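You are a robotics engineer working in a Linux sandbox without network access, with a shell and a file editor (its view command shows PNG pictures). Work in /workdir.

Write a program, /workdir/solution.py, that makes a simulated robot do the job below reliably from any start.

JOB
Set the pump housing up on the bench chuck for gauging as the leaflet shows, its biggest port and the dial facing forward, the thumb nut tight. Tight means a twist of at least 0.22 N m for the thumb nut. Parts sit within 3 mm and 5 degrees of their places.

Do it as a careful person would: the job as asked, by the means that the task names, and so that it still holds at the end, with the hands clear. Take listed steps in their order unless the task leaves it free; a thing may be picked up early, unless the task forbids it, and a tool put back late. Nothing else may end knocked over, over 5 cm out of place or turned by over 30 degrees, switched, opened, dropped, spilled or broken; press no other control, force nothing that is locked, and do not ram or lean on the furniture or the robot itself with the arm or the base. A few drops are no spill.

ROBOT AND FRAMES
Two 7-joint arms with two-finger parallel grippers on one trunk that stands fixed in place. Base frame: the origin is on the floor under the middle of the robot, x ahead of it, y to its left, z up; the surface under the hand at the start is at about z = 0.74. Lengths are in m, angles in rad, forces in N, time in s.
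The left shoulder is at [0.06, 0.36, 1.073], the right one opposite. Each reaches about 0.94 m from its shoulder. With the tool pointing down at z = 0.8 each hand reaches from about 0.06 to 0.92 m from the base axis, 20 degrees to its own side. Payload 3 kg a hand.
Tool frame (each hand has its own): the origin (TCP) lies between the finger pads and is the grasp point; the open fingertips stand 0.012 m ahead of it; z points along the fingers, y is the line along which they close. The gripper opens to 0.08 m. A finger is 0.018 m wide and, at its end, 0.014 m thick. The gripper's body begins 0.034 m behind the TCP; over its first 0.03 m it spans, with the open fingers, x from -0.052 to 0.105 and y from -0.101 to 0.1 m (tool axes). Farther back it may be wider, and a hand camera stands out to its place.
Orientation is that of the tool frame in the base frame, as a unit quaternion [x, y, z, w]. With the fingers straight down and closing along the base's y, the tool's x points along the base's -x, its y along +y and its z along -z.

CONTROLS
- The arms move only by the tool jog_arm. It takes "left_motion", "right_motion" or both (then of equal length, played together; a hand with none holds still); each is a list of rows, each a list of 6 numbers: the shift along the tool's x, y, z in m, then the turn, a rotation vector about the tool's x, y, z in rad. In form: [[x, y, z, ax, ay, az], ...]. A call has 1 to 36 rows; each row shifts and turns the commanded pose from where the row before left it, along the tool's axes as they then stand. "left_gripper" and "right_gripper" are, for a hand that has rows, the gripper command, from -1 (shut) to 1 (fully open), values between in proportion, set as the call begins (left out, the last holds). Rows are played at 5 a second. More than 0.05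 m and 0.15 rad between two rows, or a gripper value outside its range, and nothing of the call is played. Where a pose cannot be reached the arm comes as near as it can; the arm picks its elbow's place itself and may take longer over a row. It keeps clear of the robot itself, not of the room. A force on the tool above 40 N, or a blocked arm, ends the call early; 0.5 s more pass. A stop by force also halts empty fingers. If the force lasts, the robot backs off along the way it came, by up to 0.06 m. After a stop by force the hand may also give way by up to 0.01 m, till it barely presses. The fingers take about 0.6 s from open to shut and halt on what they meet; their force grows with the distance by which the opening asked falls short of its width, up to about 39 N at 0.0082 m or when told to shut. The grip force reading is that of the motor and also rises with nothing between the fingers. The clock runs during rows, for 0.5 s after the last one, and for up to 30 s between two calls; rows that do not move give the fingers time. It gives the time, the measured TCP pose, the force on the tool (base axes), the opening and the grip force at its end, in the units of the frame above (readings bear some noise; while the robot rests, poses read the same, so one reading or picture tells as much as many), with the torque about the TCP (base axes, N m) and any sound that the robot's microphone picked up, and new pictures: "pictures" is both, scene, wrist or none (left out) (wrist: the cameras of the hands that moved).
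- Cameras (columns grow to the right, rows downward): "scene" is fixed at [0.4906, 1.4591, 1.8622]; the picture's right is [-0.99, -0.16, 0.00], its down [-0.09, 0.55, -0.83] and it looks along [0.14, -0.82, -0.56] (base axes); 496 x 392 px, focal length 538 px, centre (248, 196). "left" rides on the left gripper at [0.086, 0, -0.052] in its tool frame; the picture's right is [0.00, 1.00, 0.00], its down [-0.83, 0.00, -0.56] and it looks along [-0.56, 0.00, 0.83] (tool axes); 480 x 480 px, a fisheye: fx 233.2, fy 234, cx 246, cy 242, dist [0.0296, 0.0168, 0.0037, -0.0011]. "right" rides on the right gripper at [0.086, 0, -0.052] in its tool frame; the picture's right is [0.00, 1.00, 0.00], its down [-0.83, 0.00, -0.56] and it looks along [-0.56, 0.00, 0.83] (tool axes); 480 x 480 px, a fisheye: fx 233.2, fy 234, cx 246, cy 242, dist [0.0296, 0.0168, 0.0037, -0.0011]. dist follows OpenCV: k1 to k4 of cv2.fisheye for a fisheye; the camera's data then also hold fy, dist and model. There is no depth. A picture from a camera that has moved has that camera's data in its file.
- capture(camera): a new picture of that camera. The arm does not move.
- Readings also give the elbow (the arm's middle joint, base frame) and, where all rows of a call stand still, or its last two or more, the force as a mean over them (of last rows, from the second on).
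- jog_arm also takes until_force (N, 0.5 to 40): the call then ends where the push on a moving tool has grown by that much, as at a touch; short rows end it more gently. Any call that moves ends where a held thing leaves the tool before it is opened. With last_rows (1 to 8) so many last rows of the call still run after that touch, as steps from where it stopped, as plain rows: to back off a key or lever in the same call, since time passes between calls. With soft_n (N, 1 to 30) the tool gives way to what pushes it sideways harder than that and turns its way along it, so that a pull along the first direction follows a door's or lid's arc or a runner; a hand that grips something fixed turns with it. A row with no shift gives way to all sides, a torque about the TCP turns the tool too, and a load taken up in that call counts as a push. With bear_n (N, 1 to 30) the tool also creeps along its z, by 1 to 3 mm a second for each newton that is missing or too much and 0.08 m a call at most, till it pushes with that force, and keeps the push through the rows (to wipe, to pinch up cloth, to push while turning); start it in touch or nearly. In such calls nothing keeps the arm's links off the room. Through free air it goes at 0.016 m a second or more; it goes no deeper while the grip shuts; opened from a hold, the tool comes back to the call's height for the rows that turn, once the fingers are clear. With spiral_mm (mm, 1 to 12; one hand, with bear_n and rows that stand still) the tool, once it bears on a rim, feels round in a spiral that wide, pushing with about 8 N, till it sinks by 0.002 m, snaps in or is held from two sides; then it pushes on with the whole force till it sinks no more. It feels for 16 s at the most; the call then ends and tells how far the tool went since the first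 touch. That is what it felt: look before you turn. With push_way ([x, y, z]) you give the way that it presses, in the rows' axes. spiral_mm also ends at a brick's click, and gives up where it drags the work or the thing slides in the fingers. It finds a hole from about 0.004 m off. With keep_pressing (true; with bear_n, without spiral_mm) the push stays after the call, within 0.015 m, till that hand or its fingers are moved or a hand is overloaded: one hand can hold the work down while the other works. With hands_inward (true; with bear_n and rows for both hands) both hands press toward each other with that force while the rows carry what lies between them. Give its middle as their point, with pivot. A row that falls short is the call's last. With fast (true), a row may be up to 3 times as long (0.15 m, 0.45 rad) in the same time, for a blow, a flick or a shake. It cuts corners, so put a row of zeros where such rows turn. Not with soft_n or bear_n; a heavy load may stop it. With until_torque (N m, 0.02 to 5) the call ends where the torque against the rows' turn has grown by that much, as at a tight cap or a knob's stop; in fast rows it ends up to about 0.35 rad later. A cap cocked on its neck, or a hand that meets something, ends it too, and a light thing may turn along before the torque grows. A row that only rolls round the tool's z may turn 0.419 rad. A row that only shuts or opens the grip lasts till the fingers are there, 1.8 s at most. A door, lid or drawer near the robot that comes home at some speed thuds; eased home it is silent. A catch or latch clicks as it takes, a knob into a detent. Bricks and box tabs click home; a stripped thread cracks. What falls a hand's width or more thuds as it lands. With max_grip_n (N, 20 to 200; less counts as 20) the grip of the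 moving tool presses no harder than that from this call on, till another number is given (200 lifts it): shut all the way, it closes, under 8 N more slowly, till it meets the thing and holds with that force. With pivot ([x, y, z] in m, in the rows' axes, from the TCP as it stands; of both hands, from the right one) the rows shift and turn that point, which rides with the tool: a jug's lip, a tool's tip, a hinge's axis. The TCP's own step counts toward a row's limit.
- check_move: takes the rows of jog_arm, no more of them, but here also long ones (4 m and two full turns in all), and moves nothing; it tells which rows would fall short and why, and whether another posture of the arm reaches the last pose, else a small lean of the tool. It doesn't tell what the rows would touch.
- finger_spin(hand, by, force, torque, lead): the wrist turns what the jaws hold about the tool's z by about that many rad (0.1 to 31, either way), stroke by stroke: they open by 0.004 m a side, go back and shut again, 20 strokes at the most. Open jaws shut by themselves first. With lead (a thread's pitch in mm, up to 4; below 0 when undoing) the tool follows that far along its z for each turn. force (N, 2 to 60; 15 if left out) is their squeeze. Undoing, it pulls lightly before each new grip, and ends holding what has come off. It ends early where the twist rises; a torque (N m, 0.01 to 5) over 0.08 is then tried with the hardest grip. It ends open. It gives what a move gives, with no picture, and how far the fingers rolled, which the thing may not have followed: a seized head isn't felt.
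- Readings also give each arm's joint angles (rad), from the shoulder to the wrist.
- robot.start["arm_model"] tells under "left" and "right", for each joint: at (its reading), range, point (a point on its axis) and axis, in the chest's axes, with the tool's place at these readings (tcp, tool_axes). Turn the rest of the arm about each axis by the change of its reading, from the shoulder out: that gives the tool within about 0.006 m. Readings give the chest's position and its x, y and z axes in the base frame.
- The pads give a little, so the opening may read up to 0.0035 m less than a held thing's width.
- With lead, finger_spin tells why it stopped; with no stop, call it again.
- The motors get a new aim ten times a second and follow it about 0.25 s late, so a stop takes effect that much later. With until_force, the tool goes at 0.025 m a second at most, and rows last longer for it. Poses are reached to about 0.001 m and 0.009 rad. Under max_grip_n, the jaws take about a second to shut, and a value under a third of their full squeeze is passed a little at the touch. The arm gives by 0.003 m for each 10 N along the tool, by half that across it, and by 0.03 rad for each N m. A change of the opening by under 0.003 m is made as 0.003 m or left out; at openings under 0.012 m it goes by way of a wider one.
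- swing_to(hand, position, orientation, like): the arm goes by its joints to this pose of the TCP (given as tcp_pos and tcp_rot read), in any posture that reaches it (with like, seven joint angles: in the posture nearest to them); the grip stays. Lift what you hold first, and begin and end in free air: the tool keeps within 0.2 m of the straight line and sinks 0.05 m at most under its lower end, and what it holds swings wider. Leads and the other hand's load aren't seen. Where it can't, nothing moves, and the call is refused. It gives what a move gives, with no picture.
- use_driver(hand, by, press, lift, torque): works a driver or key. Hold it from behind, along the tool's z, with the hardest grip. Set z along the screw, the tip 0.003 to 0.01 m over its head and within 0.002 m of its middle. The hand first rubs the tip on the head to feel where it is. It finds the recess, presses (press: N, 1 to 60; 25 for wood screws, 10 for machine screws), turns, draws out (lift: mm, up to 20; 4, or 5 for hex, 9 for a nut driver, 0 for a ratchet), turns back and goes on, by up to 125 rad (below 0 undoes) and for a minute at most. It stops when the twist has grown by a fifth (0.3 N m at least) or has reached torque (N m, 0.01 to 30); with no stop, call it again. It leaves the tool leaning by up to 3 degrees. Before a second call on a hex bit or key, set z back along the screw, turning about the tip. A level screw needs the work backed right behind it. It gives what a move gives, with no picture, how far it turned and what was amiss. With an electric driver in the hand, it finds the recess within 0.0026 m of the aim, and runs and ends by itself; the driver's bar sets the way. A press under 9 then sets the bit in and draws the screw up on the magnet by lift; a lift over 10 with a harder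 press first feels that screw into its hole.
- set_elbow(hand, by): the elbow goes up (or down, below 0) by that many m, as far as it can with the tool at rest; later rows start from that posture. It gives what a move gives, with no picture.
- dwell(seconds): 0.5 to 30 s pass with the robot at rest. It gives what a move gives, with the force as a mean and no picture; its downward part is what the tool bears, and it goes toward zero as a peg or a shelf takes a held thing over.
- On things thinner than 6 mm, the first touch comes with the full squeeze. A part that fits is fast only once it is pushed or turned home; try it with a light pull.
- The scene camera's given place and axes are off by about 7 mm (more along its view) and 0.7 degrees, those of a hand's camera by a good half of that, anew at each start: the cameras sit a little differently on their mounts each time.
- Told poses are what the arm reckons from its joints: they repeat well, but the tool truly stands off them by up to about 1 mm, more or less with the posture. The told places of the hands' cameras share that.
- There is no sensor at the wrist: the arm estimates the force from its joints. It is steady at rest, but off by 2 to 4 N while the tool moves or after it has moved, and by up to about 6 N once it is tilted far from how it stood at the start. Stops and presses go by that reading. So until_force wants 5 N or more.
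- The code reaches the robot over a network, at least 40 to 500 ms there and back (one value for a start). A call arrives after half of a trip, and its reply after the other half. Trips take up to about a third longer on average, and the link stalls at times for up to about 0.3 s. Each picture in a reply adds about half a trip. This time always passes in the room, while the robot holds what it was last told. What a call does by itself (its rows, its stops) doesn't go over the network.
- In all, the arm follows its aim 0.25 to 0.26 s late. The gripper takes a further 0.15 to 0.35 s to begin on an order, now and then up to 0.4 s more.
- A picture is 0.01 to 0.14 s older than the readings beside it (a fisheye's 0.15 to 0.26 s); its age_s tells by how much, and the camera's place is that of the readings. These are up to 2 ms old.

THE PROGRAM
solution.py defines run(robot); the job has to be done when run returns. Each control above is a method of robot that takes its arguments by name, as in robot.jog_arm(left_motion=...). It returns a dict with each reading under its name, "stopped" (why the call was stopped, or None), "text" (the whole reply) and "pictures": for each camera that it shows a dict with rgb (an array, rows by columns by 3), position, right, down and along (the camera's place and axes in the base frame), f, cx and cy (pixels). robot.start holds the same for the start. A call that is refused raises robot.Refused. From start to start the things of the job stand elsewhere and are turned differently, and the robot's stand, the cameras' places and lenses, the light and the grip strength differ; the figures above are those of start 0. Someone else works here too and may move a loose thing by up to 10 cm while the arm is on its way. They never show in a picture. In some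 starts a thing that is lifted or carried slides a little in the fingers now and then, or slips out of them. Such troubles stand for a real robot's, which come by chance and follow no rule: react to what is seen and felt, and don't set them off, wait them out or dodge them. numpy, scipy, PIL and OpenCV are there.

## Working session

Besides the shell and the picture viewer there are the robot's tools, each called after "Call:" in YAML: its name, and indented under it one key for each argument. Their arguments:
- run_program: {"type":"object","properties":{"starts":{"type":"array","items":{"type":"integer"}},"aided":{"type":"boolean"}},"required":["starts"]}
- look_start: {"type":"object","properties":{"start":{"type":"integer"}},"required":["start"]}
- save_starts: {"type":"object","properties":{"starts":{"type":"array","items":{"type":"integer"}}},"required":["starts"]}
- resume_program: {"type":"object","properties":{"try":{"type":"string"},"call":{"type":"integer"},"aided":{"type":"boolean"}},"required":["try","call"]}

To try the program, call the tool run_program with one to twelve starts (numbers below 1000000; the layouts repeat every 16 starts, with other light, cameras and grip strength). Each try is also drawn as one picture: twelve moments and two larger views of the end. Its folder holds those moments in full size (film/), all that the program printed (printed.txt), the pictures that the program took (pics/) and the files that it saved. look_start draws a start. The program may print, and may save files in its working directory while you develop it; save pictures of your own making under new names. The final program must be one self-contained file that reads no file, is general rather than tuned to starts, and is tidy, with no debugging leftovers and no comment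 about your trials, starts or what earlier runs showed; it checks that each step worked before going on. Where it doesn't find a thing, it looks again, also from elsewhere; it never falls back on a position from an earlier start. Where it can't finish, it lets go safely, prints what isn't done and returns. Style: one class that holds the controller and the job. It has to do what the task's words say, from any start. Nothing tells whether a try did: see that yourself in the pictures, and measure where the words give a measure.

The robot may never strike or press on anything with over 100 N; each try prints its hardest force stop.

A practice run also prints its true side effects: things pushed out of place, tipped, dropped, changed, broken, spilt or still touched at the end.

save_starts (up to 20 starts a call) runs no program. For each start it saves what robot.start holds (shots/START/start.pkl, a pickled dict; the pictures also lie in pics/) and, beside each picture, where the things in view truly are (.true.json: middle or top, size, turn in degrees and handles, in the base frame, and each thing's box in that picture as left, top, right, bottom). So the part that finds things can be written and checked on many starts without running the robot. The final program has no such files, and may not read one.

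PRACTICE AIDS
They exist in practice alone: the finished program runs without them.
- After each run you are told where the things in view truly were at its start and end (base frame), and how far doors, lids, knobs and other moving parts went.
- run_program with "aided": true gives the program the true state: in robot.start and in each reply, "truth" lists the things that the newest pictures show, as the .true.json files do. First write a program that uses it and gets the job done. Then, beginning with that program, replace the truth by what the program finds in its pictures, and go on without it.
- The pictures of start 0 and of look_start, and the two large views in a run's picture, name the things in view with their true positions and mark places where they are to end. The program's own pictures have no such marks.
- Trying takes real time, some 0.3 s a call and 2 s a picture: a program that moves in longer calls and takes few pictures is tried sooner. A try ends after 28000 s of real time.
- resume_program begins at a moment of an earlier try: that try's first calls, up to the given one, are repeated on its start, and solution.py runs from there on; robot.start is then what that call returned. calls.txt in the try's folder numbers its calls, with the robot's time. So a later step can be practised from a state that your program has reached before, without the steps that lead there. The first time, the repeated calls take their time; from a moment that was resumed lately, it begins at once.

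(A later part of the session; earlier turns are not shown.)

Call:
run_program:
  starts: [200,201,202,203,204,205,206,207,208,209,210,211]
  aided: false

```text
start 200: the program ran to its end; ended at 694 s after 232 calls; force stops 0; side effects: none; picture: runs/035_start200/film.png
truly, at the start (base frame, m): top jaw middle [0.559, 0.214, 0.754], turned -67.0 degrees; top jaw middle [0.551, 0.127, 0.754], turned -98.0 degrees; top jaw middle [0.667, 0.231, 0.754], turned -69.0 degrees; pump housing middle [0.766, 0.37, 0.784], turned -106.0 degrees; setting disc middle [0.617, -0.054, 0.775], turned -98.0 degrees; gauge arm middle [0.662, -0.198, 0.747], turned -119.0 degrees; dial gauge middle [0.81, -0.248, 0.802], turned -55.0 degrees; thumb nut middle [0.686, -0.3, 0.754], turned -104.0 degrees; gauge rest middle [0.81, -0.247, 0.765], turned -55.0 degrees
truly, at the end (base frame, m): top jaw middle [0.775, -0.006, 0.827], turned -60.0 degrees; top jaw middle [0.73, 0.02, 0.827], turned -180.0 degrees; top jaw middle [0.775, 0.046, 0.827], turned 60.0 degrees; pump housing middle [0.758, 0.02, 0.874], turned -102.0 degrees; setting disc middle [0.761, 0.02, 0.899], turned -98.0 degrees; gauge arm middle [0.76, -0.029, 0.972], turned -90.0 degrees; dial gauge middle [0.76, 0.02, 0.991], turned -90.0 degrees; thumb nut middle [0.76, -0.077, 0.993], turned -129.0 degrees
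Setback: the top jaw slipped out of the fingers.
Setback: the top jaw slipped out of the fingers.
The set-up is complete.

start 201: the program ran to its end; ended at 645 s after 288 calls; force stops 0; side effects: none; picture: runs/035_start201/film.png
truly, at the start (base frame, m): top jaw middle [0.569, 0.142, 0.754], turned -117.0 degrees; top jaw middle [0.632, 0.142, 0.754], turned -116.0 degrees; top jaw middle [0.804, 0.2, 0.754], turned -115.0 degrees; pump housing middle [0.836, 0.338, 0.784], turned -87.0 degrees; setting disc middle [0.615, -0.105, 0.775], turned -114.0 degrees; gauge arm middle [0.772, -0.272, 0.747], turned -96.0 degrees; dial gauge middle [0.854, -0.26, 0.802], turned -69.0 degrees; thumb nut middle [0.608, -0.337, 0.754], turned -88.0 degrees; gauge rest middle [0.855, -0.26, 0.765], turned -69.0 degrees
truly, at the end (base frame, m): top jaw middle [0.73, 0.02, 0.827], turned -179.0 degrees; top jaw middle [0.775, 0.046, 0.827], turned 60.0 degrees; top jaw middle [0.775, -0.006, 0.827], turned -60.0 degrees; pump housing middle [0.758, 0.02, 0.874], turned -102.0 degrees; setting disc middle [0.761, 0.021, 0.899], turned 112.0 degrees; gauge arm middle [0.76, -0.028, 0.97], turned -90.0 degrees; dial gauge middle [0.854, -0.26, 0.802], turned -69.0 degrees; thumb nut middle [0.893, -0.195, 0.757], turned -87.0 degrees
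Setback: something has been moved.
Setback: the pump housing slipped out of the fingers.
Setback: the thumb nut slipped out of the fingers.
Setback: the thumb nut slipped out of the fingers.
Setback: the fingers cannot get at the thumb nut.
Setback: the fingers cannot get at the thumb nut.
Setback: the fingers cannot get at the thumb nut.
Setback: the fingers cannot get at the thumb nut.
Setback: the fingers cannot get at the thumb nut.
Setback: the fingers cannot get at the thumb nut.
Setback: the fingers cannot get at the thumb nut.
Setback: the fingers cannot get at the thumb nut.
Setback: the fingers cannot get at the thumb nut.
Setback: the fingers cannot get at the thumb nut.
Setback: the fingers cannot get at the thumb nut.
Stopped: the thumb nut could not be fitted.
Not in place: dial gauge, thumb nut.

start 202: the program ran to its end; ended at 761 s after 286 calls; force stops 0; side effects: none; picture: runs/035_start202/film.png
truly, at the start (base frame, m): top jaw middle [0.574, 0.099, 0.754], turned -63.0 degrees; top jaw middle [0.663, 0.255, 0.754], turned -99.0 degrees; top jaw middle [0.695, 0.183, 0.754], turned -65.0 degrees; pump housing middle [0.841, 0.376, 0.784], turned -70.0 degrees; setting disc middle [0.623, -0.096, 0.775], turned -76.0 degrees; gauge arm middle [0.725, -0.266, 0.747], turned -88.0 degrees; dial gauge middle [0.823, -0.165, 0.802], turned -76.0 degrees; thumb nut middle [0.651, -0.252, 0.754], turned -98.0 degrees; gauge rest middle [0.824, -0.165, 0.765], turned -76.0 degrees
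truly, at the end (base frame, m): top jaw middle [0.73, 0.02, 0.827], turned -180.0 degrees; top jaw middle [0.775, 0.046, 0.827], turned 60.0 degrees; top jaw middle [0.775, -0.006, 0.827], turned -60.0 degrees; pump housing middle [0.758, 0.02, 0.874], turned -102.0 degrees; setting disc middle [0.761, 0.02, 0.899], turned 154.0 degrees; gauge arm middle [0.76, -0.029, 0.972], turned -90.0 degrees; dial gauge middle [0.76, 0.02, 0.991], turned -90.0 degrees; thumb nut middle [0.76, -0.077, 0.993], turned -122.0 degrees
Setback: something has been moved.
Setback: the top jaw slipped out of the fingers.
Setback: the pump housing slipped out of the fingers.
Setback: the setting disc slipped out of the fingers.
Setback: the hand did not get to the dial gauge.
Setback: the hand did not get to the dial gauge.
The set-up is complete.

start 203: the program ran to its end; ended at 604 s after 224 calls; force stops 0; side effects: none; picture: runs/035_start203/film.png
truly, at the start (base frame, m): top jaw middle [0.601, 0.202, 0.754], turned -111.0 degrees; top jaw middle [0.695, 0.138, 0.754], turned -115.0 degrees; top jaw middle [0.766, 0.19, 0.754], turned -100.0 degrees; pump housing middle [0.765, 0.403, 0.784], turned -101.0 degrees; setting disc middle [0.634, -0.117, 0.775], turned -68.0 degrees; gauge arm middle [0.743, -0.25, 0.747], turned -59.0 degrees; dial gauge middle [0.838, -0.167, 0.802], turned -82.0 degrees; thumb nut middle [0.623, -0.224, 0.754], turned -93.0 degrees
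truly, at the end (base frame, m): top jaw middle [0.775, -0.006, 0.827], turned -60.0 degrees; top jaw middle [0.73, 0.02, 0.827], turned -180.0 degrees; top jaw middle [0.775, 0.046, 0.827], turned 60.0 degrees; pump housing middle [0.757, 0.02, 0.874], turned -102.0 degrees; setting disc middle [0.76, 0.02, 0.899], turned 39.0 degrees; gauge arm middle [0.76, -0.029, 0.972], turned -90.0 degrees; dial gauge middle [0.76, 0.02, 0.991], turned -90.0 degrees; thumb nut middle [0.76, -0.077, 0.993], turned -117.0 degrees
The set-up is complete.

start 204: the program ran to its end; ended at 584 s after 224 calls; force stops 0; side effects: none; picture: runs/035_start204/film.png
truly, at the start (base frame, m): top jaw middle [0.58, 0.199, 0.754], turned -76.0 degrees; top jaw middle [0.554, 0.102, 0.754], turned -107.0 degrees; top jaw middle [0.855, 0.225, 0.754], turned -101.0 degrees; pump housing middle [0.748, 0.391, 0.784], turned -43.0 degrees; setting disc middle [0.591, -0.087, 0.775], turned -71.0 degrees; gauge arm middle [0.712, -0.215, 0.747], turned -56.0 degrees; dial gauge middle [0.845, -0.292, 0.802], turned -73.0 degrees; thumb nut middle [0.6, -0.211, 0.754], turned -76.0 degrees
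truly, at the end (base frame, m): top jaw middle [0.73, 0.02, 0.827], turned -180.0 degrees; top jaw middle [0.775, 0.046, 0.827], turned 60.0 degrees; top jaw middle [0.775, -0.006, 0.827], turned -60.0 degrees; pump housing middle [0.758, 0.02, 0.874], turned -103.0 degrees; setting disc middle [0.761, 0.02, 0.899], turned 154.0 degrees; gauge arm middle [0.76, -0.029, 0.972], turned -91.0 degrees; dial gauge middle [0.76, 0.02, 0.991], turned -90.0 degrees; thumb nut middle [0.76, -0.077, 0.993], turned -103.0 degrees
The set-up is complete.

start 205: the program ran to its end; ended at 534 s after 196 calls; force stops 0; side effects: none; picture: runs/035_start205/film.png
truly, at the start (base frame, m): top jaw middle [0.601, 0.142, 0.754], turned -105.0 degrees; top jaw middle [0.662, 0.134, 0.754], turned -79.0 degrees; top jaw middle [0.744, 0.14, 0.754], turned -95.0 degrees; pump housing middle [0.747, 0.359, 0.784], turned -69.0 degrees; setting disc middle [0.612, -0.055, 0.775], turned -92.0 degrees; gauge arm middle [0.746, -0.19, 0.747], turned -85.0 degrees; dial gauge middle [0.826, -0.243, 0.802], turned -94.0 degrees; thumb nut middle [0.665, -0.198, 0.754], turned -80.0 degrees
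truly, at the end (base frame, m): top jaw middle [0.775, 0.046, 0.827], turned 59.0 degrees; top jaw middle [0.73, 0.02, 0.827], turned -180.0 degrees; top jaw middle [0.775, -0.006, 0.827], turned -60.0 degrees; pump housing middle [0.758, 0.02, 0.874], turned -103.0 degrees; setting disc middle [0.76, 0.021, 0.899], turned -92.0 degrees; gauge arm middle [0.76, -0.029, 0.972], turned -90.0 degrees; dial gauge middle [0.759, 0.02, 0.991], turned -90.0 degrees; thumb nut middle [0.76, -0.077, 0.993], turned -106.0 degrees
The set-up is complete.

start 206: the program ran to its end; ended at 553 s after 195 calls; force stops 0; side effects: none; picture: runs/035_start206/film.png
truly, at the start (base frame, m): top jaw middle [0.699, 0.14, 0.754], turned -86.0 degrees; top jaw middle [0.809, 0.244, 0.754], turned -68.0 degrees; top jaw middle [0.815, 0.145, 0.754], turned -83.0 degrees; pump housing middle [0.719, 0.388, 0.784], turned -109.0 degrees; setting disc middle [0.605, -0.097, 0.775], turned -91.0 degrees; gauge arm middle [0.634, -0.208, 0.747], turned -52.0 degrees; dial gauge middle [0.83, -0.306, 0.802], turned -68.0 degrees; thumb nut middle [0.721, -0.242, 0.754], turned -62.0 degrees
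truly, at the end (base frame, m): top jaw middle [0.775, 0.046, 0.827], turned 60.0 degrees; top jaw middle [0.73, 0.02, 0.827], turned 180.0 degrees; top jaw middle [0.775, -0.006, 0.827], turned -60.0 degrees; pump housing middle [0.758, 0.02, 0.874], turned -102.0 degrees; setting disc middle [0.761, 0.021, 0.899], turned 29.0 degrees; gauge arm middle [0.76, -0.029, 0.972], turned -91.0 degrees; dial gauge middle [0.76, 0.02, 0.991], turned -90.0 degrees; thumb nut middle [0.76, -0.077, 0.993], turned -86.0 degrees
The set-up is complete.

start 207: the program ran to its end; ended at 569 s after 226 calls; force stops 0; side effects: none; picture: runs/035_start207/film.png
truly, at the start (base frame, m): top jaw middle [0.614, 0.252, 0.754], turned -53.0 degrees; top jaw middle [0.637, 0.103, 0.754], turned -114.0 degrees; top jaw middle [0.702, 0.277, 0.754], turned -94.0 degrees; pump housing middle [0.681, 0.389, 0.784], turned -84.0 degrees; setting disc middle [0.596, -0.136, 0.775], turned -121.0 degrees; gauge arm middle [0.755, -0.189, 0.747], turned -100.0 degrees; dial gauge middle [0.843, -0.262, 0.802], turned -104.0 degrees; thumb nut middle [0.628, -0.282, 0.754], turned -87.0 degrees
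truly, at the end (base frame, m): top jaw middle [0.73, 0.02, 0.827], turned -180.0 degrees; top jaw middle [0.775, -0.006, 0.827], turned -59.0 degrees; top jaw middle [0.775, 0.046, 0.827], turned 60.0 degrees; pump housing middle [0.757, 0.019, 0.874], turned -103.0 degrees; setting disc middle [0.76, 0.02, 0.899], turned 103.0 degrees; gauge arm middle [0.76, -0.029, 0.972], turned -90.0 degrees; dial gauge middle [0.76, 0.02, 0.991], turned -90.0 degrees; thumb nut middle [0.76, -0.077, 0.993], turned -109.0 degrees
The set-up is complete.

start 208: the program ran to its end; ended at 538 s after 198 calls; force stops 0; side effects: none; picture: runs/035_start208/film.png
truly, at the start (base frame, m): top jaw middle [0.648, 0.136, 0.754], turned -103.0 degrees; top jaw middle [0.645, 0.24, 0.754], turned -100.0 degrees; top jaw middle [0.829, 0.204, 0.754], turned -87.0 degrees; pump housing middle [0.637, 0.36, 0.784], turned -83.0 degrees; setting disc middle [0.607, -0.072, 0.775], turned -71.0 degrees; gauge arm middle [0.696, -0.225, 0.747], turned -65.0 degrees; dial gauge middle [0.802, -0.271, 0.802], turned -81.0 degrees; thumb nut middle [0.665, -0.365, 0.754], turned -125.0 degrees
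truly, at the end (base frame, m): top jaw middle [0.775, 0.046, 0.827], turned 61.0 degrees; top jaw middle [0.73, 0.02, 0.827], turned -179.0 degrees; top jaw middle [0.775, -0.006, 0.827], turned -60.0 degrees; pump housing middle [0.758, 0.019, 0.874], turned -102.0 degrees; setting disc middle [0.761, 0.02, 0.899], turned 33.0 degrees; gauge arm middle [0.76, -0.029, 0.972], turned -90.0 degrees; dial gauge middle [0.76, 0.02, 0.991], turned -90.0 degrees; thumb nut middle [0.76, -0.077, 0.993], turned -149.0 degrees
The set-up is complete.

start 209: the program ran to its end; ended at 634 s after 219 calls; force stops 0; side effects: none; picture: runs/035_start209/film.png
truly, at the start (base frame, m): top jaw middle [0.629, 0.095, 0.754], turned -120.0 degrees; top jaw middle [0.795, 0.229, 0.754], turned -95.0 degrees; top jaw middle [0.69, 0.173, 0.754], turned -51.0 degrees; pump housing middle [0.632, 0.364, 0.784], turned -64.0 degrees; setting disc middle [0.574, -0.127, 0.775], turned -91.0 degrees; gauge arm middle [0.793, -0.205, 0.747], turned -121.0 degrees; dial gauge middle [0.816, -0.323, 0.802], turned -85.0 degrees; thumb nut middle [0.583, -0.324, 0.754], turned -91.0 degrees; gauge rest middle [0.816, -0.323, 0.765], turned -85.0 degrees
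truly, at the end (base frame, m): top jaw middle [0.73, 0.02, 0.827], turned -180.0 degrees; top jaw middle [0.775, -0.006, 0.827], turned -60.0 degrees; pump housing middle [0.758, 0.02, 0.874], turned -102.0 degrees; setting disc middle [0.761, 0.021, 0.899], turned 134.0 degrees; gauge arm middle [0.76, -0.029, 0.972], turned -90.0 degrees; dial gauge middle [0.76, 0.02, 0.991], turned -90.0 degrees; thumb nut middle [0.76, -0.077, 0.993], turned -117.0 degrees
The set-up is complete.

start 210: the program ran to its end; ended at 576 s after 217 calls; force stops 0; side effects: none; picture: runs/035_start210/film.png
truly, at the start (base frame, m): top jaw middle [0.595, 0.218, 0.754], turned -66.0 degrees; top jaw middle [0.58, 0.139, 0.754], turned -83.0 degrees; top jaw middle [0.666, 0.196, 0.754], turned -86.0 degrees; pump housing middle [0.651, 0.384, 0.784], turned -69.0 degrees; setting disc middle [0.579, -0.062, 0.775], turned -96.0 degrees; gauge arm middle [0.671, -0.177, 0.747], turned -98.0 degrees; dial gauge middle [0.801, -0.303, 0.802], turned -109.0 degrees; thumb nut middle [0.703, -0.356, 0.754], turned -103.0 degrees
truly, at the end (base frame, m): top jaw middle [0.775, -0.006, 0.827], turned -60.0 degrees; top jaw middle [0.73, 0.02, 0.827], turned 180.0 degrees; top jaw middle [0.775, 0.046, 0.827], turned 60.0 degrees; pump housing middle [0.757, 0.019, 0.874], turned -102.0 degrees; setting disc middle [0.76, 0.02, 0.899], turned 143.0 degrees; gauge arm middle [0.76, -0.029, 0.972], turned -90.0 degrees; dial gauge middle [0.76, 0.02, 0.991], turned -90.0 degrees; thumb nut middle [0.76, -0.077, 0.993], turned -129.0 degrees
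Setback: the setting disc slipped out of the fingers.
The set-up is complete.

start 211: the program ran to its end; ended at 577 s after 214 calls; force stops 0; side effects: none; picture: runs/035_start211/film.png
truly, at the start (base frame, m): top jaw middle [0.575, 0.189, 0.754], turned -90.0 degrees; top jaw middle [0.639, 0.195, 0.754], turned -104.0 degrees; top jaw middle [0.714, 0.186, 0.754], turned -88.0 degrees; pump housing middle [0.79, 0.371, 0.784], turned -54.0 degrees; setting disc middle [0.602, -0.121, 0.775], turned -104.0 degrees; gauge arm middle [0.681, -0.259, 0.747], turned -89.0 degrees; dial gauge middle [0.813, -0.297, 0.802], turned -64.0 degrees; thumb nut middle [0.572, -0.248, 0.754], turned -68.0 degrees
truly, at the end (base frame, m): top jaw middle [0.73, 0.02, 0.827], turned -180.0 degrees; top jaw middle [0.775, 0.046, 0.827], turned 60.0 degrees; top jaw middle [0.775, -0.006, 0.827], turned -59.0 degrees; pump housing middle [0.757, 0.02, 0.874], turned -102.0 degrees; setting disc middle [0.76, 0.021, 0.899], turned 106.0 degrees; gauge arm middle [0.76, -0.029, 0.972], turned -91.0 degrees; dial gauge middle [0.76, 0.02, 0.991], turned -90.0 degrees; thumb nut middle [0.76, -0.077, 0.993], turned -92.0 degrees
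Setback: something has been moved.
The set-up is complete.
```

View /workdir/runs/035_start201/film.png

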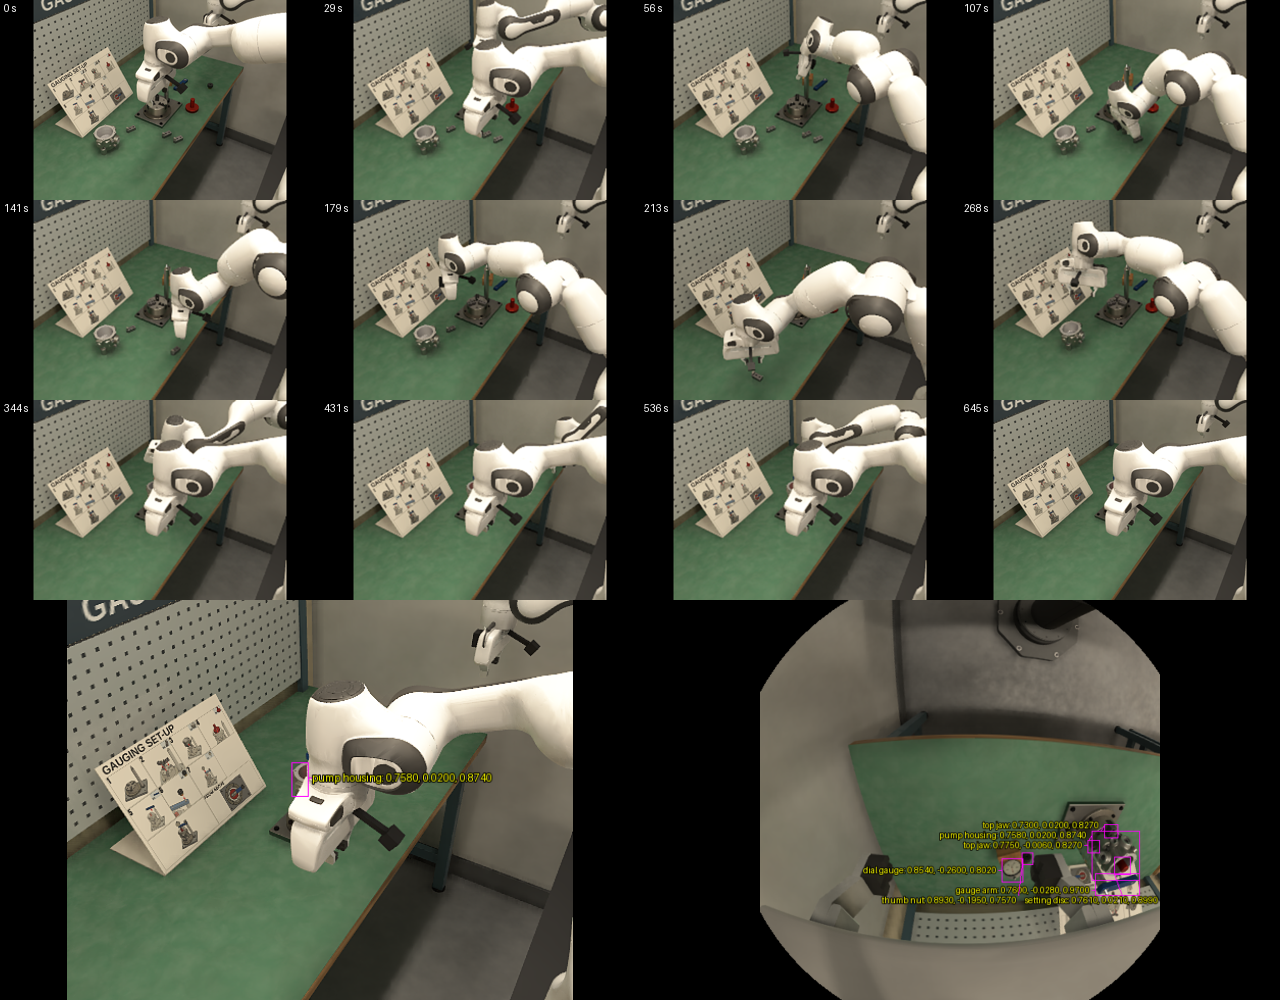

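```bash
cd /workdir; cp -r src src_v6; cp solution.py dev/solution_v6.py; ls runs/035_start201 runs/035_start201/pics | tail -30; tail -75 runs/035_start201/calls.txt | cut -c1-200; cat dev/t10.py; cat dev/st2.py; cat dev/mkres.py; cat src/z_dev.py
```

```text
298_right.json
298_right.png
300_right.json
300_right.png
302_right.json
302_right.png
304_right.json
304_right.png
307_right.json
307_right.png
309_right.json
309_right.png
311_right.json
311_right.png
313_right.json
313_right.png
315_right.json
315_right.png
318_right.json
318_right.png
320_right.json
320_right.png
322_right.json
322_right.png
324_right.json
324_right.png
326_right.json
326_right.png
329_right.json
329_right.png
214 410.3 s jog_arm
215 412.1 s jog_arm
216 413.2 s jog_arm
217 413.3 s capture
218 415.9 s jog_arm
219 418.5 s dwell
220 420.4 s jog_arm
221 423.0 s jog_arm
222 423.0 s capture
223 430.9 s jog_arm
224 430.9 s capture
225 436.5 s jog_arm
226 436.5 s capture
227 443.6 s jog_arm
228 443.7 s capture
229 454.5 s jog_arm
230 454.6 s capture
231 457.8 s jog_arm
232 461.1 s jog_arm
233 461.2 s capture
234 462.9 s jog_arm
235 462.9 s capture
236 464.3 s jog_arm
237 465.8 s jog_arm
238 467.6 s jog_arm
239 468.7 s jog_arm
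240 468.8 s capture
241 471.9 s jog_arm
242 474.4 s dwell
243 476.4 s jog_arm
244 479.3 s jog_arm
245 479.4 s capture
246 491.5 s jog_arm
247 491.6 s capture
248 498.0 s jog_arm
249 498.1 s capture
250 506.0 s jog_arm
251 506.0 s capture
252 512.8 s jog_arm
253 512.8 s capture
254 520.8 s jog_arm
255 520.8 s capture
256 527.6 s jog_arm
257 527.6 s capture
258 535.5 s jog_arm
259 535.6 s capture
260 542.5 s jog_arm
261 542.5 s capture
262 550.3 s jog_arm
263 550.3 s capture
264 557.1 s jog_arm
265 557.1 s capture
266 564.8 s jog_arm
267 564.9 s capture
268 571.6 s jog_arm
269 571.7 s capture
270 579.4 s jog_arm
271 579.4 s capture
272 586.2 s jog_arm
273 586.3 s capture
274 594.2 s jog_arm
275 594.2 s capture
276 601.0 s jog_arm
277 601.1 s capture
278 608.9 s jog_arm
279 608.9 s capture
280 615.7 s jog_arm
281 615.8 s capture
282 623.5 s jog_arm
283 623.6 s capture
284 630.3 s jog_arm
285 630.4 s capture
286 638.2 s jog_arm
287 638.2 s capture
288 644.7 s jog_arm
from st2 import *
import collections
L,F=load('029_start105'); job=state('029_start105',len(L)-1); nut=job.the('nut')
nut.pose=frame((0.8318,-0.2124,0.7676),turn(X*np.pi)); nut.found=True; job.slack=0.003
print([(t.kind,show(t.pose)) for t in job.things if t.kind in('rest','dial','arm','chuck')])
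obs=job.covers(nut); names=[t.kind for t in job.things if t.found and t is not nut]
res=[]
for st in lookalikes('nut',nut.pose):
    for g in ALL_GRASPS['nut']:
        T=st@g.pose
        if T[2,2]>-0.3 or (g.hull@st[2,:3]).min()+st[2,3]<job.bench-0.003: continue
        f=job.finger_room(T,g.opening,obs)
        if f<-0.004: continue
        b=[min(job.hand_room('right',a,[o]) for a in (T,T@frame(Z*-0.025),shifted(T,Z*0.03))) for o in obs]
        res.append((min(b),f,names[int(np.argmin(b))],job.strain('right',T),job.strain('left',T),show(T,True)))
res.sort(key=lambda r:-r[0])
for r in res[:10]: print('%.4f %.4f'%r[:2],*r[2:])
print([r for r in res if r[3]<np.inf or r[4]<np.inf][:4])
from lg import *
def state(run,k=-1,fix={}):
    L,F=load(run); e=L[k]; job=job_for(int(run.split('start')[1])%16)
    for kind,P in e['things']:
        th=[t for t in job.every(kind) if not t.found][0]; th.pose=P.copy(); th.found=True
    job.bench=job.the('chuck').pose[2,3]; job.hand=e['hand']; job.nut_tight=True
    for kind in ORDER:
        for t in job.every(kind):
            if t.found and not t.seated and kind==job.next_kind():
                if np.linalg.norm(job.misfit(t,job.seats(kind))[1])<3: t.seated=True
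    job.outline=OUTLINE
    return job
def why(job,hand,thing,g,pose,rise):
    tool=pose@g.pose; raised=shifted(tool,Z*rise*MM); ob=job.covers(thing); backed=tool@frame(Z*-0.025)
    if tool[2,2]>-0.15: return 'up'
    p=job.posture(hand,tool); q=job.posture(hand,raised)
    if min(p.spare_reach,q.spare_reach)<0.008: return 'reach'
    if min(p.spare_roll,q.spare_roll)<0.04: return 'roll'
    if min(p.bend,q.bend)<0.15: return 'bend'
    if min(job.finger_room(a,g.opening,ob) for a in (tool,backed))<0.0015: return 'finger'
    if min(job.hand_room(hand,a,ob) for a in (tool,backed,raised))<0.004: return 'body'
    return 'ok'
def census(job,thing,grasps,pose,rise):
    import collections
    return {h:dict(collections.Counter(why(job,h,thing,g,pose,rise) for g in grasps)) for h in HANDS}
if __name__=='__main__':
    job=state('016_start38')
    th=[t for t in job.every('jaw') if not t.seated and t.pose[2,3]<0.76][0]
    for t in job.every('jaw'):
        if t is not th and not t.seated: t.pose=job.misfit(t,job.seats('jaw'))[0]; t.seated=True
    print(show(th.pose),[t.seated for t in job.every('jaw')],len(GRASPS['jaw']),len(job.spots))
    print('pick',census(job,th,GRASPS['jaw'],th.pose,30)); print('seat',census(job,th,GRASPS['jaw'],job.seats('jaw')[0],20))
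    job=state('016_start45'); th=job.the('nut'); th.pose=shifted(lying('nut',-Z,job.bench,[0])[0],(0.5174,-0.326,0)); th.found=True
    G=ALL_GRASPS['nut']; print('nut',len(G),census(job,th,G,th.pose,30))
    print(sorted({round(np.degrees(np.arccos(-g.pose[2,2]))) for g in G}))
    print(sorted({round(np.degrees(np.arccos(-(th.pose@g.pose)[2,2]))) for g in G if why(job,'right',th,g,th.pose,30)=='ok'}))
    for goals in job.layings(th): print(len(goals),show(goals[0]),goals[0][2,:3],job.plan([th],G,goals,20) is not None)
    job=state('016_start37'); th=[t for t in job.every('jaw') if not t.found][0]
    th.pose=shifted(lying('jaw',Y,job.bench,[0])[0],(0,0,0)); 
    for up in (Y,-Y):
      for d in range(0,360,3):
        P=lying('jaw',up,job.bench,[d])[0]
        if abs((_y:=np.degrees(np.arctan2(P[1,0],P[0,0])))+99)<1.5 and P[0,2]<0: th.pose=shifted(P,(0.65,0.075,0))
    th.found=True; print(show(th.pose),th.pose[:3,2])
    G=ALL_GRASPS['jaw']; print('jaw',len(G),census(job,th,G,th.pose,30))
    for goals in job.layings(th): print(len(goals),show(goals[0]),goals[0][2,:3],job.plan([th],G,goals,20) is not None)
# builds solution.py that goes on from the state of an earlier try:  mkres.py RUN view 'python statements'
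import base64,zlib,os
from st2 import *
run=sys.argv[1]; k=int(sys.argv[2]); job=state(run,k); L,F=load(run)
if len(sys.argv)>3: exec(sys.argv[3])
start=pickle.load(open('/workdir/shots/%d/start.pkl'%(int(run.split('start')[1])%16),'rb'))
keep={key:start[key] for key in ('arm_model','chest position','left_joint angles','right_joint angles')}
datum={}
for e in L[14:]:
    datum[e['hand']]=[P for kk,P in e['things'] if kk=='chuck'][0]
for h in HANDS: datum.setdefault(h,job.the('chuck').pose)
S=dict(keep=keep,mount={e['hand']:e['mount'] for e in L},tone={e['hand']:e['tone'] for e in L},datum=datum,outline=job.outline,bench=job.bench,hand=job.hand,
  things=[(t.pose,t.found,t.fallen,t.seated) for t in job.things],tight=job.the('nut').seated)
print([(t.kind,t.found,t.seated) for t in job.things if not t.found or t.seated])
open('x_res.py','w').write('''
def _resume(robot):
    import base64, zlib
    S = _pickle.loads(zlib.decompress(base64.b64decode(%r)))
    now = dict(robot.start); robot.start = {**now, **S['keep']}
    job = GaugingSetUp(robot); job.state = now
    job.mount, job.bench_tone, job.datum, job.outline, job.bench, job.hand, job.nut_tight = (S[k] for k in 'mount tone datum outline bench hand tight'.split())
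    for t, s in zip(job.things, S['things']): t.pose, t.found, t.fallen, t.seated = s
    job.get_bearings = lambda: None
    job.work()
_run = _resume
'''%base64.b64encode(zlib.compress(pickle.dumps(S))).decode())
os.system('python3 build.py x_res.py '+' '.join(sys.argv[4:]))


# ================================================================ development aids
import pickle as _pickle, time as _time, traceback as _tb
np.set_printoptions(suppress=True, precision=2, linewidth=250, legacy='1.25')
_LOG = []; _FITS = []; _TRUTH = {}; _T0 = _time.time(); _OUT = []
def log(*a):
    s = ' '.join(str(round(x, 3) if isinstance(x, float) else x) for x in a); _OUT.append(s)
    with open('log.txt', 'a') as f: f.write(s + '\n')
def _yaw(T): return np.degrees(np.arctan2(T[1, 0], T[0, 0]))
def show(T, tool=False):
    if T is None: return 'None'
    if tool: return '(%.3f %.3f %.3f cam %.0f z[%.2f %.2f])' % (*T[:3, 3], _yaw(T), T[0, 2], T[1, 2])
    return '(%.1f %.1f %.1f yaw %.1f up[%.1f %.1f %.2f])' % (*T[:3, 3] * 1e3, _yaw(T), *np.degrees(T[:2, 2]), T[2, 2])
def off(A, B):
    return '[%.2f %.2f %.2f | %.1f %.1f %.1f]' % (*(A[:3, 3] - B[:3, 3]) * 1e3, *np.degrees(turn_vector(A[:3, :3] @ B[:3, :3].T)))
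def versus(job, kind, T):
    c = transform(T, SHAPES[kind].centre)
    ts = [t for t in _TRUTH.get('t') or [] if t['name'] == NAMES.get(kind, 'gauge rest')]
    if not ts: return ''
    t = min(ts, key=lambda t: np.linalg.norm(t['centre'] - c))
    return 'truth %s yaw %s tilt %s d %s' % (t['centre'], t['yaw'], t['tilt'], ((c - t['centre']) * 1e3).round(1))
def note_view(job, hand, view):
    view.number = len(_LOG)
    _LOG.append(dict(hand=hand, tool=view.tool, mount=job.mount[hand], opening=job.opening(), tone=job.bench_tone[hand], t=job.state['t'],
        pic=_TRUTH['pic'], truth=_TRUTH.get('t'), things=[(t.kind, t.pose.copy()) for t in job.things if t.found], call=_TRUTH.get('n', 0)))
    log('      view', view.number, 'call', _TRUTH.get('n', 0))
def note_fit(view, thing, score):
    _FITS.append((getattr(view, 'number', -1), thing.kind, thing.pose.copy(), score))
class _Spy:
    def __init__(s, r): s._r = r; s.start = r.start; s.Refused = r.Refused
    def __getattr__(s, name):
        f = getattr(s._r, name)
        def g(**k):
            r = f(**k); _TRUTH['n'] = _TRUTH.get('n', 0) + 1
            if r.get('truth'): _TRUTH['t'] = r['truth']
            if name == 'capture': _TRUTH['pic'] = r['pictures'][k['camera']]
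            for key in r:
                if 'sound' in key or 'hear' in key: log('   SOUND', key, r[key])
            with open('replies.txt', 'a') as o: o.write('%d %s %s\n%s\n\n' % (_TRUTH['n'], name, {a: (len(b) if 'motion' in a else b) for a, b in k.items()}, r['text']))
            return r
        return g
_run = run
def run(robot):
    try:
        _run(_Spy(robot))
    except Exception:
        log(_tb.format_exc()); print('CRASH', _tb.format_exc()[-300:])
    finally:
        _pickle.dump((_LOG, _FITS), open('log.pkl', 'wb'))
        print('real s', round(_time.time() - _T0), 'cpu', round(_time.process_time()), 'views', len(_LOG))
```

```bash
cd /workdir/dev; cat lg.py; echo ------; cat t6.py; echo ------; cat ed.py; nproc; cat ../runs/035_start201/pics/326_right.json | head -c 900
```

```text
from t3 import *
from cam import mont,bright,save
def load(run):
    d=glob.glob(f'/workdir/runs/{run}*')[0]
    L,F=pickle.load(open(d+'/log.pkl','rb')); return L,F
def V(e): return make_view(e['pic'],e['tool'],e['opening'],e['mount'],e['tone'])
def covs(e,kind,pose=None):
    return [(SHAPES[k],P) for k,P in e['things'] if k!=kind or (kind=='jaw' and gap(P,pose)[0]>0.012)]
def crop(v,shape,T,n=400,over=True,cov=[],scale=1.25):
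    c=transform(T,shape.centre); eye=v.camera[:3,3]; ax=axes_along(c-eye,v.camera[:3,1])
    half=scale*shape.radius/np.linalg.norm(c-eye); t=((np.arange(n)+.5)/n*2-1)*half
    d=t[None,:,None]*ax[:,0]+t[:,None,None]*ax[:,1]+ax[:,2]
    im=np.ascontiguousarray(bright(np.clip(sample(v.image,project(v,d@v.camera[:3,:3])),0,255)))
    if over:
        e_=transform(inverse(T),eye); P,seen=edge_places(shape,e_),edges_in_sight(shape,e_); W=transform(T,P[seen]); W=W[~covered(v,W,cov)]
        q=(W-eye)@ax; q=(q[:,:2]/q[:,2:]/half+1)*n/2-.5
        for p in q: cv2.circle(im,tuple((p*16).astype(int)),22,(255,0,255) if 'red' not in shape.colours else (0,255,255),-1,cv2.LINE_AA,4)
    return im
def label(im,s): cv2.putText(im,str(s),(4,14),0,0.5,(255,255,0),1,cv2.LINE_AA); return im
def sheet(run,kind,pick=None,n=330,cols=4,name='a',over=True):
    L,F=load(run); ims=[]
    fs=[f for f in F if f[1]==kind]
    for i,(k,_,T,sc) in enumerate(fs):
        if pick and i not in pick: continue
        ims.append(label(crop(V(L[k]),SHAPES[kind],T,n,over,covs(L[k],kind,T)),f'{i} v{k} {sc:.2f}'))
    mont(ims,cols,name)
if __name__=='__main__':
    sheet(sys.argv[1],sys.argv[2],eval(sys.argv[3]) if len(sys.argv)>3 else None)
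------
from t5 import *
rng=np.random.default_rng(int(sys.argv[2])); t00=time.time(); n=bad=0
while time.time()-t00<480:
  kind=rng.choice(sys.argv[1].split(',')); s=int(rng.integers(16))
  job=prepared(s,kind,int(rng.integers(3)) if kind=='jaw' else 0); th=[t for t in job.every(kind) if not t.seated][0]; c=transform(th.pose,th.shape.centre)*(1,1,0)
  for rep in range(4):
    up=UPS[kind][rng.integers(kind=='dial',len(UPS[kind]))] if rng.random()<0.7 or kind=='dial' else Z
    while True:
        p=c+np.r_[rng.normal(0,0.06,2),0]; P=shifted(lying(kind,up,0.74,[rng.uniform(0,360)])[0],p)
        if p[0]>0.5 and job.room(transform(P,th.shape.skin)+Z*0.002,job.covers(th))>0.0005: break
    th.pose=P; t0=time.time(); out=chain(job,th); n+=1
    if out[-1]!='OK' or 'x' in out or time.time()-t0>40:
        bad+=out[-1]!='OK'
        near=sorted((round(job.room(transform(P,th.shape.skin)+Z*0.002*0,[(t.shape,t.pose)]) if 0 else distance_to(t.shape,transform(inverse(t.pose)@P,th.shape.skin)).min()*1e3),t.kind) for t in job.things if t is not th)[:2]
        print(s,kind,np.round(up,1),show(P),near,' '.join(out),'%.0fs'%(time.time()-t0),flush=True)
print(n,'cases',bad,'bad')
------
def edit(name, *pairs):
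    p=f'/workdir/src/{name}.py'; s=open(p).read()
    for old,new in zip(pairs[::2],pairs[1::2]):
        if isinstance(old,tuple):
            assert s.count(old[0])==1,(old[0],s.count(old[0])); i=s.index(old[0]); j=s.index(old[1],i); s=s[:i]+new+s[j:]
        else:
            assert s.count(old)==1,(old,s.count(old)); s=s.replace(old,new)
    open(p,'w').write(s)
2
{"position": [0.7493, -0.2985, 1.0455], "right": [-0.9383, 0.3459, -0.0011], "down": [0.335, 0.9095, 0.2462], "along": [0.0862, 0.2307, -0.9692], "f": 233.2, "cx": 246.0, "cy": 242.0, "fy": 234.0, "dist": [0.0296, 0.0168, 0.0037, -0.0011], "model": "fisheye", "age_s": 0.172}
```

```bash
cd /workdir; cat src/c_vision.py | sed -n 1,110p
```

```text
# ---------------------------------------------------------------- seeing

MOUNT = frame((0.086, 0, -0.052), axes_along(turn(Y * -34.2 * DEGREE) @ Z, -X))
# Log ratios of red and of blue to green, less those of the bench.
HUES = dict(bench=(0, 0), grey=(0.32, 0.19), red=(1.3, -0.05), blue=(-0.4, 0.7), yellow=(0.62, -0.25))
ROUGH = ((9, 3.0), (6, 2.0))
FINE = ((4, 1.5), (3, 0.8), (2.5, 0.5), (2, 0.5))
WINDOW = 10


def project(view, points):
    """The pixels of points that are given in the camera's frame."""
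    off_axis = np.hypot(points[..., 0], points[..., 1]) + 1e-12
    angle = np.arctan2(off_axis, points[..., 2])
    scale = angle * np.polyval(view.lens, angle ** 2) / off_axis
    return view.middle + view.focal * points[..., :2] * scale[..., None]


def sight_lines(view, pixels):
    """The directions, in the base frame, in which pixels look."""
    flat = (pixels - view.middle) / view.focal
    bent = np.linalg.norm(flat, axis=-1, keepdims=True) + 1e-12
    angle = bent
    for _ in range(8):
        angle = bent / np.polyval(view.lens, angle ** 2)
    return np.concatenate([np.sin(angle) * flat / bent, np.cos(angle)], -1) @ view.camera[:3, :3].T


def at_height(view, directions, height):
    eye = view.camera[:3, 3]
    return eye + directions * ((height - eye[2]) / np.minimum(directions[..., 2], -1e-3))[..., None]


def in_picture(view, pixels):
    return ((np.linalg.norm(pixels - view.middle, axis=-1) < 1.1 * view.focal[0])
            & (pixels > 5).all(-1) & (pixels < np.array(view.image.shape[1::-1]) - 6).all(-1))


def sample(image, pixels):
    pixels = pixels.astype(np.float32)
    return cv2.remap(image, pixels[..., 0], pixels[..., 1], cv2.INTER_CUBIC, borderMode=cv2.BORDER_REPLICATE)


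def tones(image):
    """Per pixel: the log ratios of red and of blue to green, and the log of green."""
    logs = np.log(cv2.GaussianBlur(image, (0, 0), 0.7) + 4)
    return np.dstack([logs[..., 0] - logs[..., 1], logs[..., 2] - logs[..., 1], logs[..., 1]])


def colour_mask(view, colours):
    if not view.masks:
        relative = tones(view.image) - view.bench_tone
        nearest = np.argmin([((relative[..., :2] - hue) ** 2).sum(-1) for hue in HUES.values()], 0)
        view.masks = {name: nearest == index for index, name in enumerate(HUES)}
        view.masks['black'] = view.masks['grey'] & (relative[..., 2] < -0.2)
    return np.any([view.masks[colour] for colour in colours], 0)


def bench_outline(views, height):
    """The sides of the bench top, from where the pictures show its colour."""
    points = np.stack(np.meshgrid(np.arange(0.2, 1.2, 0.01), np.arange(-0.9, 0.9, 0.01), height), -1)[:, :, 0]
    votes = np.zeros(points.shape[:2])
    for view in views:
        pixels = project(view, transform(inverse(view.camera), points))
        seen = in_picture(view, pixels)
        columns, rows = pixels[seen].astype(int).T
        votes[seen] += colour_mask(view, ['bench'])[rows, columns]
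    plain = cv2.morphologyEx((votes > 1).astype(np.uint8), cv2.MORPH_OPEN, np.ones((5, 5)))
    patches = cv2.connectedComponents(plain)[1]
    return ConvexHull(points[patches == np.bincount(patches[patches > 0]).argmax()][:, :2]).equations


def edge_places(shape, eye):
    """Where the edge points lie for an eye in the shape's frame."""
    places, along, radius = shape.edges[:, :3], shape.edges[:, 3:6], shape.edges[:, 9:]
    toward = eye - places
    toward -= along * (toward * along).sum(-1, keepdims=True)
    share = np.minimum(np.abs(radius) / (np.linalg.norm(toward, axis=-1, keepdims=True) + 1e-9), 0.99)
    toward = unit(toward)
    return places + np.abs(radius) * share * toward + radius * np.sqrt(1 - share ** 2) * np.cross(along, toward)


def edges_in_sight(shape, eye):
    return ~screened(shape, edge_places(shape, eye), eye, -0.3 * MM)


def edges_roughly_in_sight(shape, eye):
    direction = tuple(np.round(unit(eye - shape.centre) * 8))
    if direction not in shape.sights:
        shape.sights[direction] = edges_in_sight(shape, shape.centre + unit(direction) * (0.2 + shape.radius))
    return shape.sights[direction]


def covered(view, points, covers):
    """Which points are hidden by the hand or by the covers, a list of shapes with their poses."""
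    hidden = np.zeros(len(points), bool)
    for shape, pose in view.hand_parts + covers:
        back = inverse(pose)
        hidden |= screened(shape, transform(back, points), transform(back, view.camera[:3, 3]), 0.8 * MM)
    return hidden


def find_edges(view, shape, pose, covers, reach):
    """Looks across each visible edge point, up to reach pixels away, for the picture's edge."""
    relative = inverse(view.camera) @ pose
    eye = inverse(relative)[:3, 3]
    places, seen = edge_places(shape, eye), edges_in_sight(shape, eye)
    facing = seen.sum()
    pixels = project(view, transform(relative, places))
    seen &= in_picture(view, pixels)
```

```bash
cd /workdir/dev; cat t5.py; echo -----; cat t3.py | head -40; echo ----; cat cam.py | head -40
```

```text
# feasibility of resting states
from st2 import *
def prepared(s,kind,n=0):
    job=job_for(s); job.learn_bench_tone(); job.find_fixtures([job.view_of(h,job.robot.start['pictures'][h]) for h in HANDS]); set_truth(job,s); job.nut_tight=True
    for k in ORDER[:ORDER.index(kind)+n]:
        th=[t for t in job.every(k) if not t.seated][0]; th.pose=job.seats(k)[0]; th.seated=True
    return job
def chain(job,th):
    out=[]; start=th.pose; job.slack=0; others=[t for t in job.every(th.kind) if t is not th and not t.seated]
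    for t in others: t.seated=True; t.hide=True
    for _ in range(7):
        try: p,direct=job.choose(th.kind)
        except RuntimeError:
            th.found=True; out.append('x')
            if out[-4:]==['x']*4: break
            continue
        out.append('%s%.1f'%(p.hand[0],p.cost))
        if direct: out.append('OK'); break
        th.pose=settled(th.kind,p.goal,job.bench); out.append(str(th.pose[2,:3].round(1)).replace(' ','')+('t' if gap(th.pose,p.goal)[1]>0.2 else ''))
    th.pose=start
    for t in others: t.seated=False
    return out
if __name__=='__main__':
  for kind in sys.argv[1:]:
    job=prepared(0,kind); th=job.the(kind); c=transform(th.pose,th.shape.centre)*(1,1,0)
    if kind=='dial': c=np.array([0.68,-0.25,0])
    for up in UPS[kind][1:]:
        for yaw in (10,130):
            th.pose=shifted(lying(kind,up,0.74,[yaw])[0],c); t0=time.time()
            print(kind,np.round(up,1),yaw,' '.join(chain(job,th)),'%.0fs'%(time.time()-t0),flush=True)
-----
# offline: fixtures from start pictures + planner feasibility on truth
import sys,time,pickle,json,glob
exec(''.join(open(p).read() for p in sorted(glob.glob('/workdir/src/[a-y]_*.py'))))
np.set_printoptions(suppress=True,precision=3,linewidth=200)
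OUT=[]; OUTLINE=np.array([[-1,0,0.51],[1,0,-1.2],[0,1,-0.7],[0,-1,-0.68]])
def log(*a): OUT.append(' '.join(str(round(x,2) if isinstance(x,float) else x) for x in a))
def _yaw(T): return np.degrees(np.arctan2(T[1,0],T[0,0]))
def show(T,tool=False):
    if T is None: return 'None'
    if tool: return '(%.2f %.2f cam %.0f z[%.2f %.2f])'%(*T[:2,3],_yaw(T),T[0,2],T[1,2])
    return '(%.0f %.0f %.0f yaw %.0f)'%(*T[:3,3]*1e3,_yaw(T))
def job_for(s):
    d=pickle.load(open(f'/workdir/shots/{s}/start.pkl','rb'))
    return GaugingSetUp(SimpleNamespace(start=d))
def truth_of(s):
    T={}
    for c in ('scene','left','right'):
        for t in json.load(open(f'/workdir/shots/{s}/pics/000_{c}.true.json'))['things']: T[(t['name'],*t['centre'])]=t
    return list(T.values())
OFF={'jaw':180,'housing':102.2,'disc':0,'arm':180,'dial':90,'nut':0,'rest':90}
def set_truth(job,s):
    job.the('chuck').pose=level(0.76,0.02,0.74)
    for t in truth_of(s):
        k=[k for k,n in NAMES.items() if n==t['name']]
        if not k or k[0] not in OFF: continue
        k=k[0]; th=[x for x in job.every(k) if not x.found]
        if not th: continue
        P=lying(k,Z,0.74,[t['yaw']+OFF[k]])[0]; c=transform(P,SHAPES[k].centre)
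        th[0].pose=shifted(P,(t['centre']-c)*(1,1,0)); th[0].found=True
    r=job.the('rest'); d=job.the('dial').pose
    r.pose=frame((*d[:2,3],0.74),d[:3,:3]); r.found=True
    job.outline=OUTLINE
if __name__=='__main__':
  for s in range(int(sys.argv[1]),int(sys.argv[2])):
    job=job_for(s); job.learn_bench_tone(); OUT.clear(); t0=time.time()
    job.find_fixtures([job.view_of(h,job.robot.start['pictures'][h]) for h in HANDS])
    line_=' '.join(OUT)
    if len(sys.argv)>3:
        set_truth(job,s)
        for kind in ORDER:
----
import numpy as np, json, pickle, cv2
from PIL import Image
class Cam:
    def __init__(s, d):
        s.d=d
        s.p=np.array(d['position'],float)
        R=np.array([d['right'],d['down'],d['along']],float).T
        u,_,v=np.linalg.svd(R); s.R=u@v
        s.fx=d['f']; s.fy=d.get('fy',d['f']); s.cx=d['cx']; s.cy=d['cy']
        s.k=d.get('dist'); s.fish=d.get('model')=='fisheye'
        s.rgb=d.get('rgb')
    def proj(s,P):
        q=(np.asarray(P,float)-s.p)@s.R
        if not s.fish:
            return np.stack([s.cx+s.fx*q[...,0]/q[...,2], s.cy+s.fy*q[...,1]/q[...,2]],-1)
        r=np.hypot(q[...,0],q[...,1])+1e-12
        t=np.arctan2(r,q[...,2]); t2=t*t; k=s.k
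        td=t*(1+t2*(k[0]+t2*(k[1]+t2*(k[2]+t2*k[3]))))
        return np.stack([s.cx+s.fx*td*q[...,0]/r, s.cy+s.fy*td*q[...,1]/r],-1)
    def ray(s,uv):
        uv=np.asarray(uv,float)
        x=(uv[...,0]-s.cx)/s.fx; y=(uv[...,1]-s.cy)/s.fy
        if not s.fish:
            d=np.stack([x,y,np.ones_like(x)],-1)
        else:
            td=np.hypot(x,y)+1e-12; t=td.copy(); k=s.k
            for _ in range(12):
                t2=t*t
                f=t*(1+t2*(k[0]+t2*(k[1]+t2*(k[2]+t2*k[3]))))-td
                g=1+t2*(3*k[0]+t2*(5*k[1]+t2*(7*k[2]+t2*9*k[3])))
                t=t-f/g
            d=np.stack([np.sin(t)*x/td,np.sin(t)*y/td,np.cos(t)],-1)
        d=d/np.linalg.norm(d,axis=-1,keepdims=True)
        return d@s.R.T
    def atz(s,uv,z):
        d=s.ray(uv); return s.p+d*((z-s.p[2])/d[...,2])[...,None]
def load(path):
    d=json.load(open(path+'.json')); d['rgb']=np.array(Image.open(path+'.png').convert('RGB')); return Cam(d)
def tri(obs):
    A=np.zeros((3,3)); b=np.zeros(3)
```

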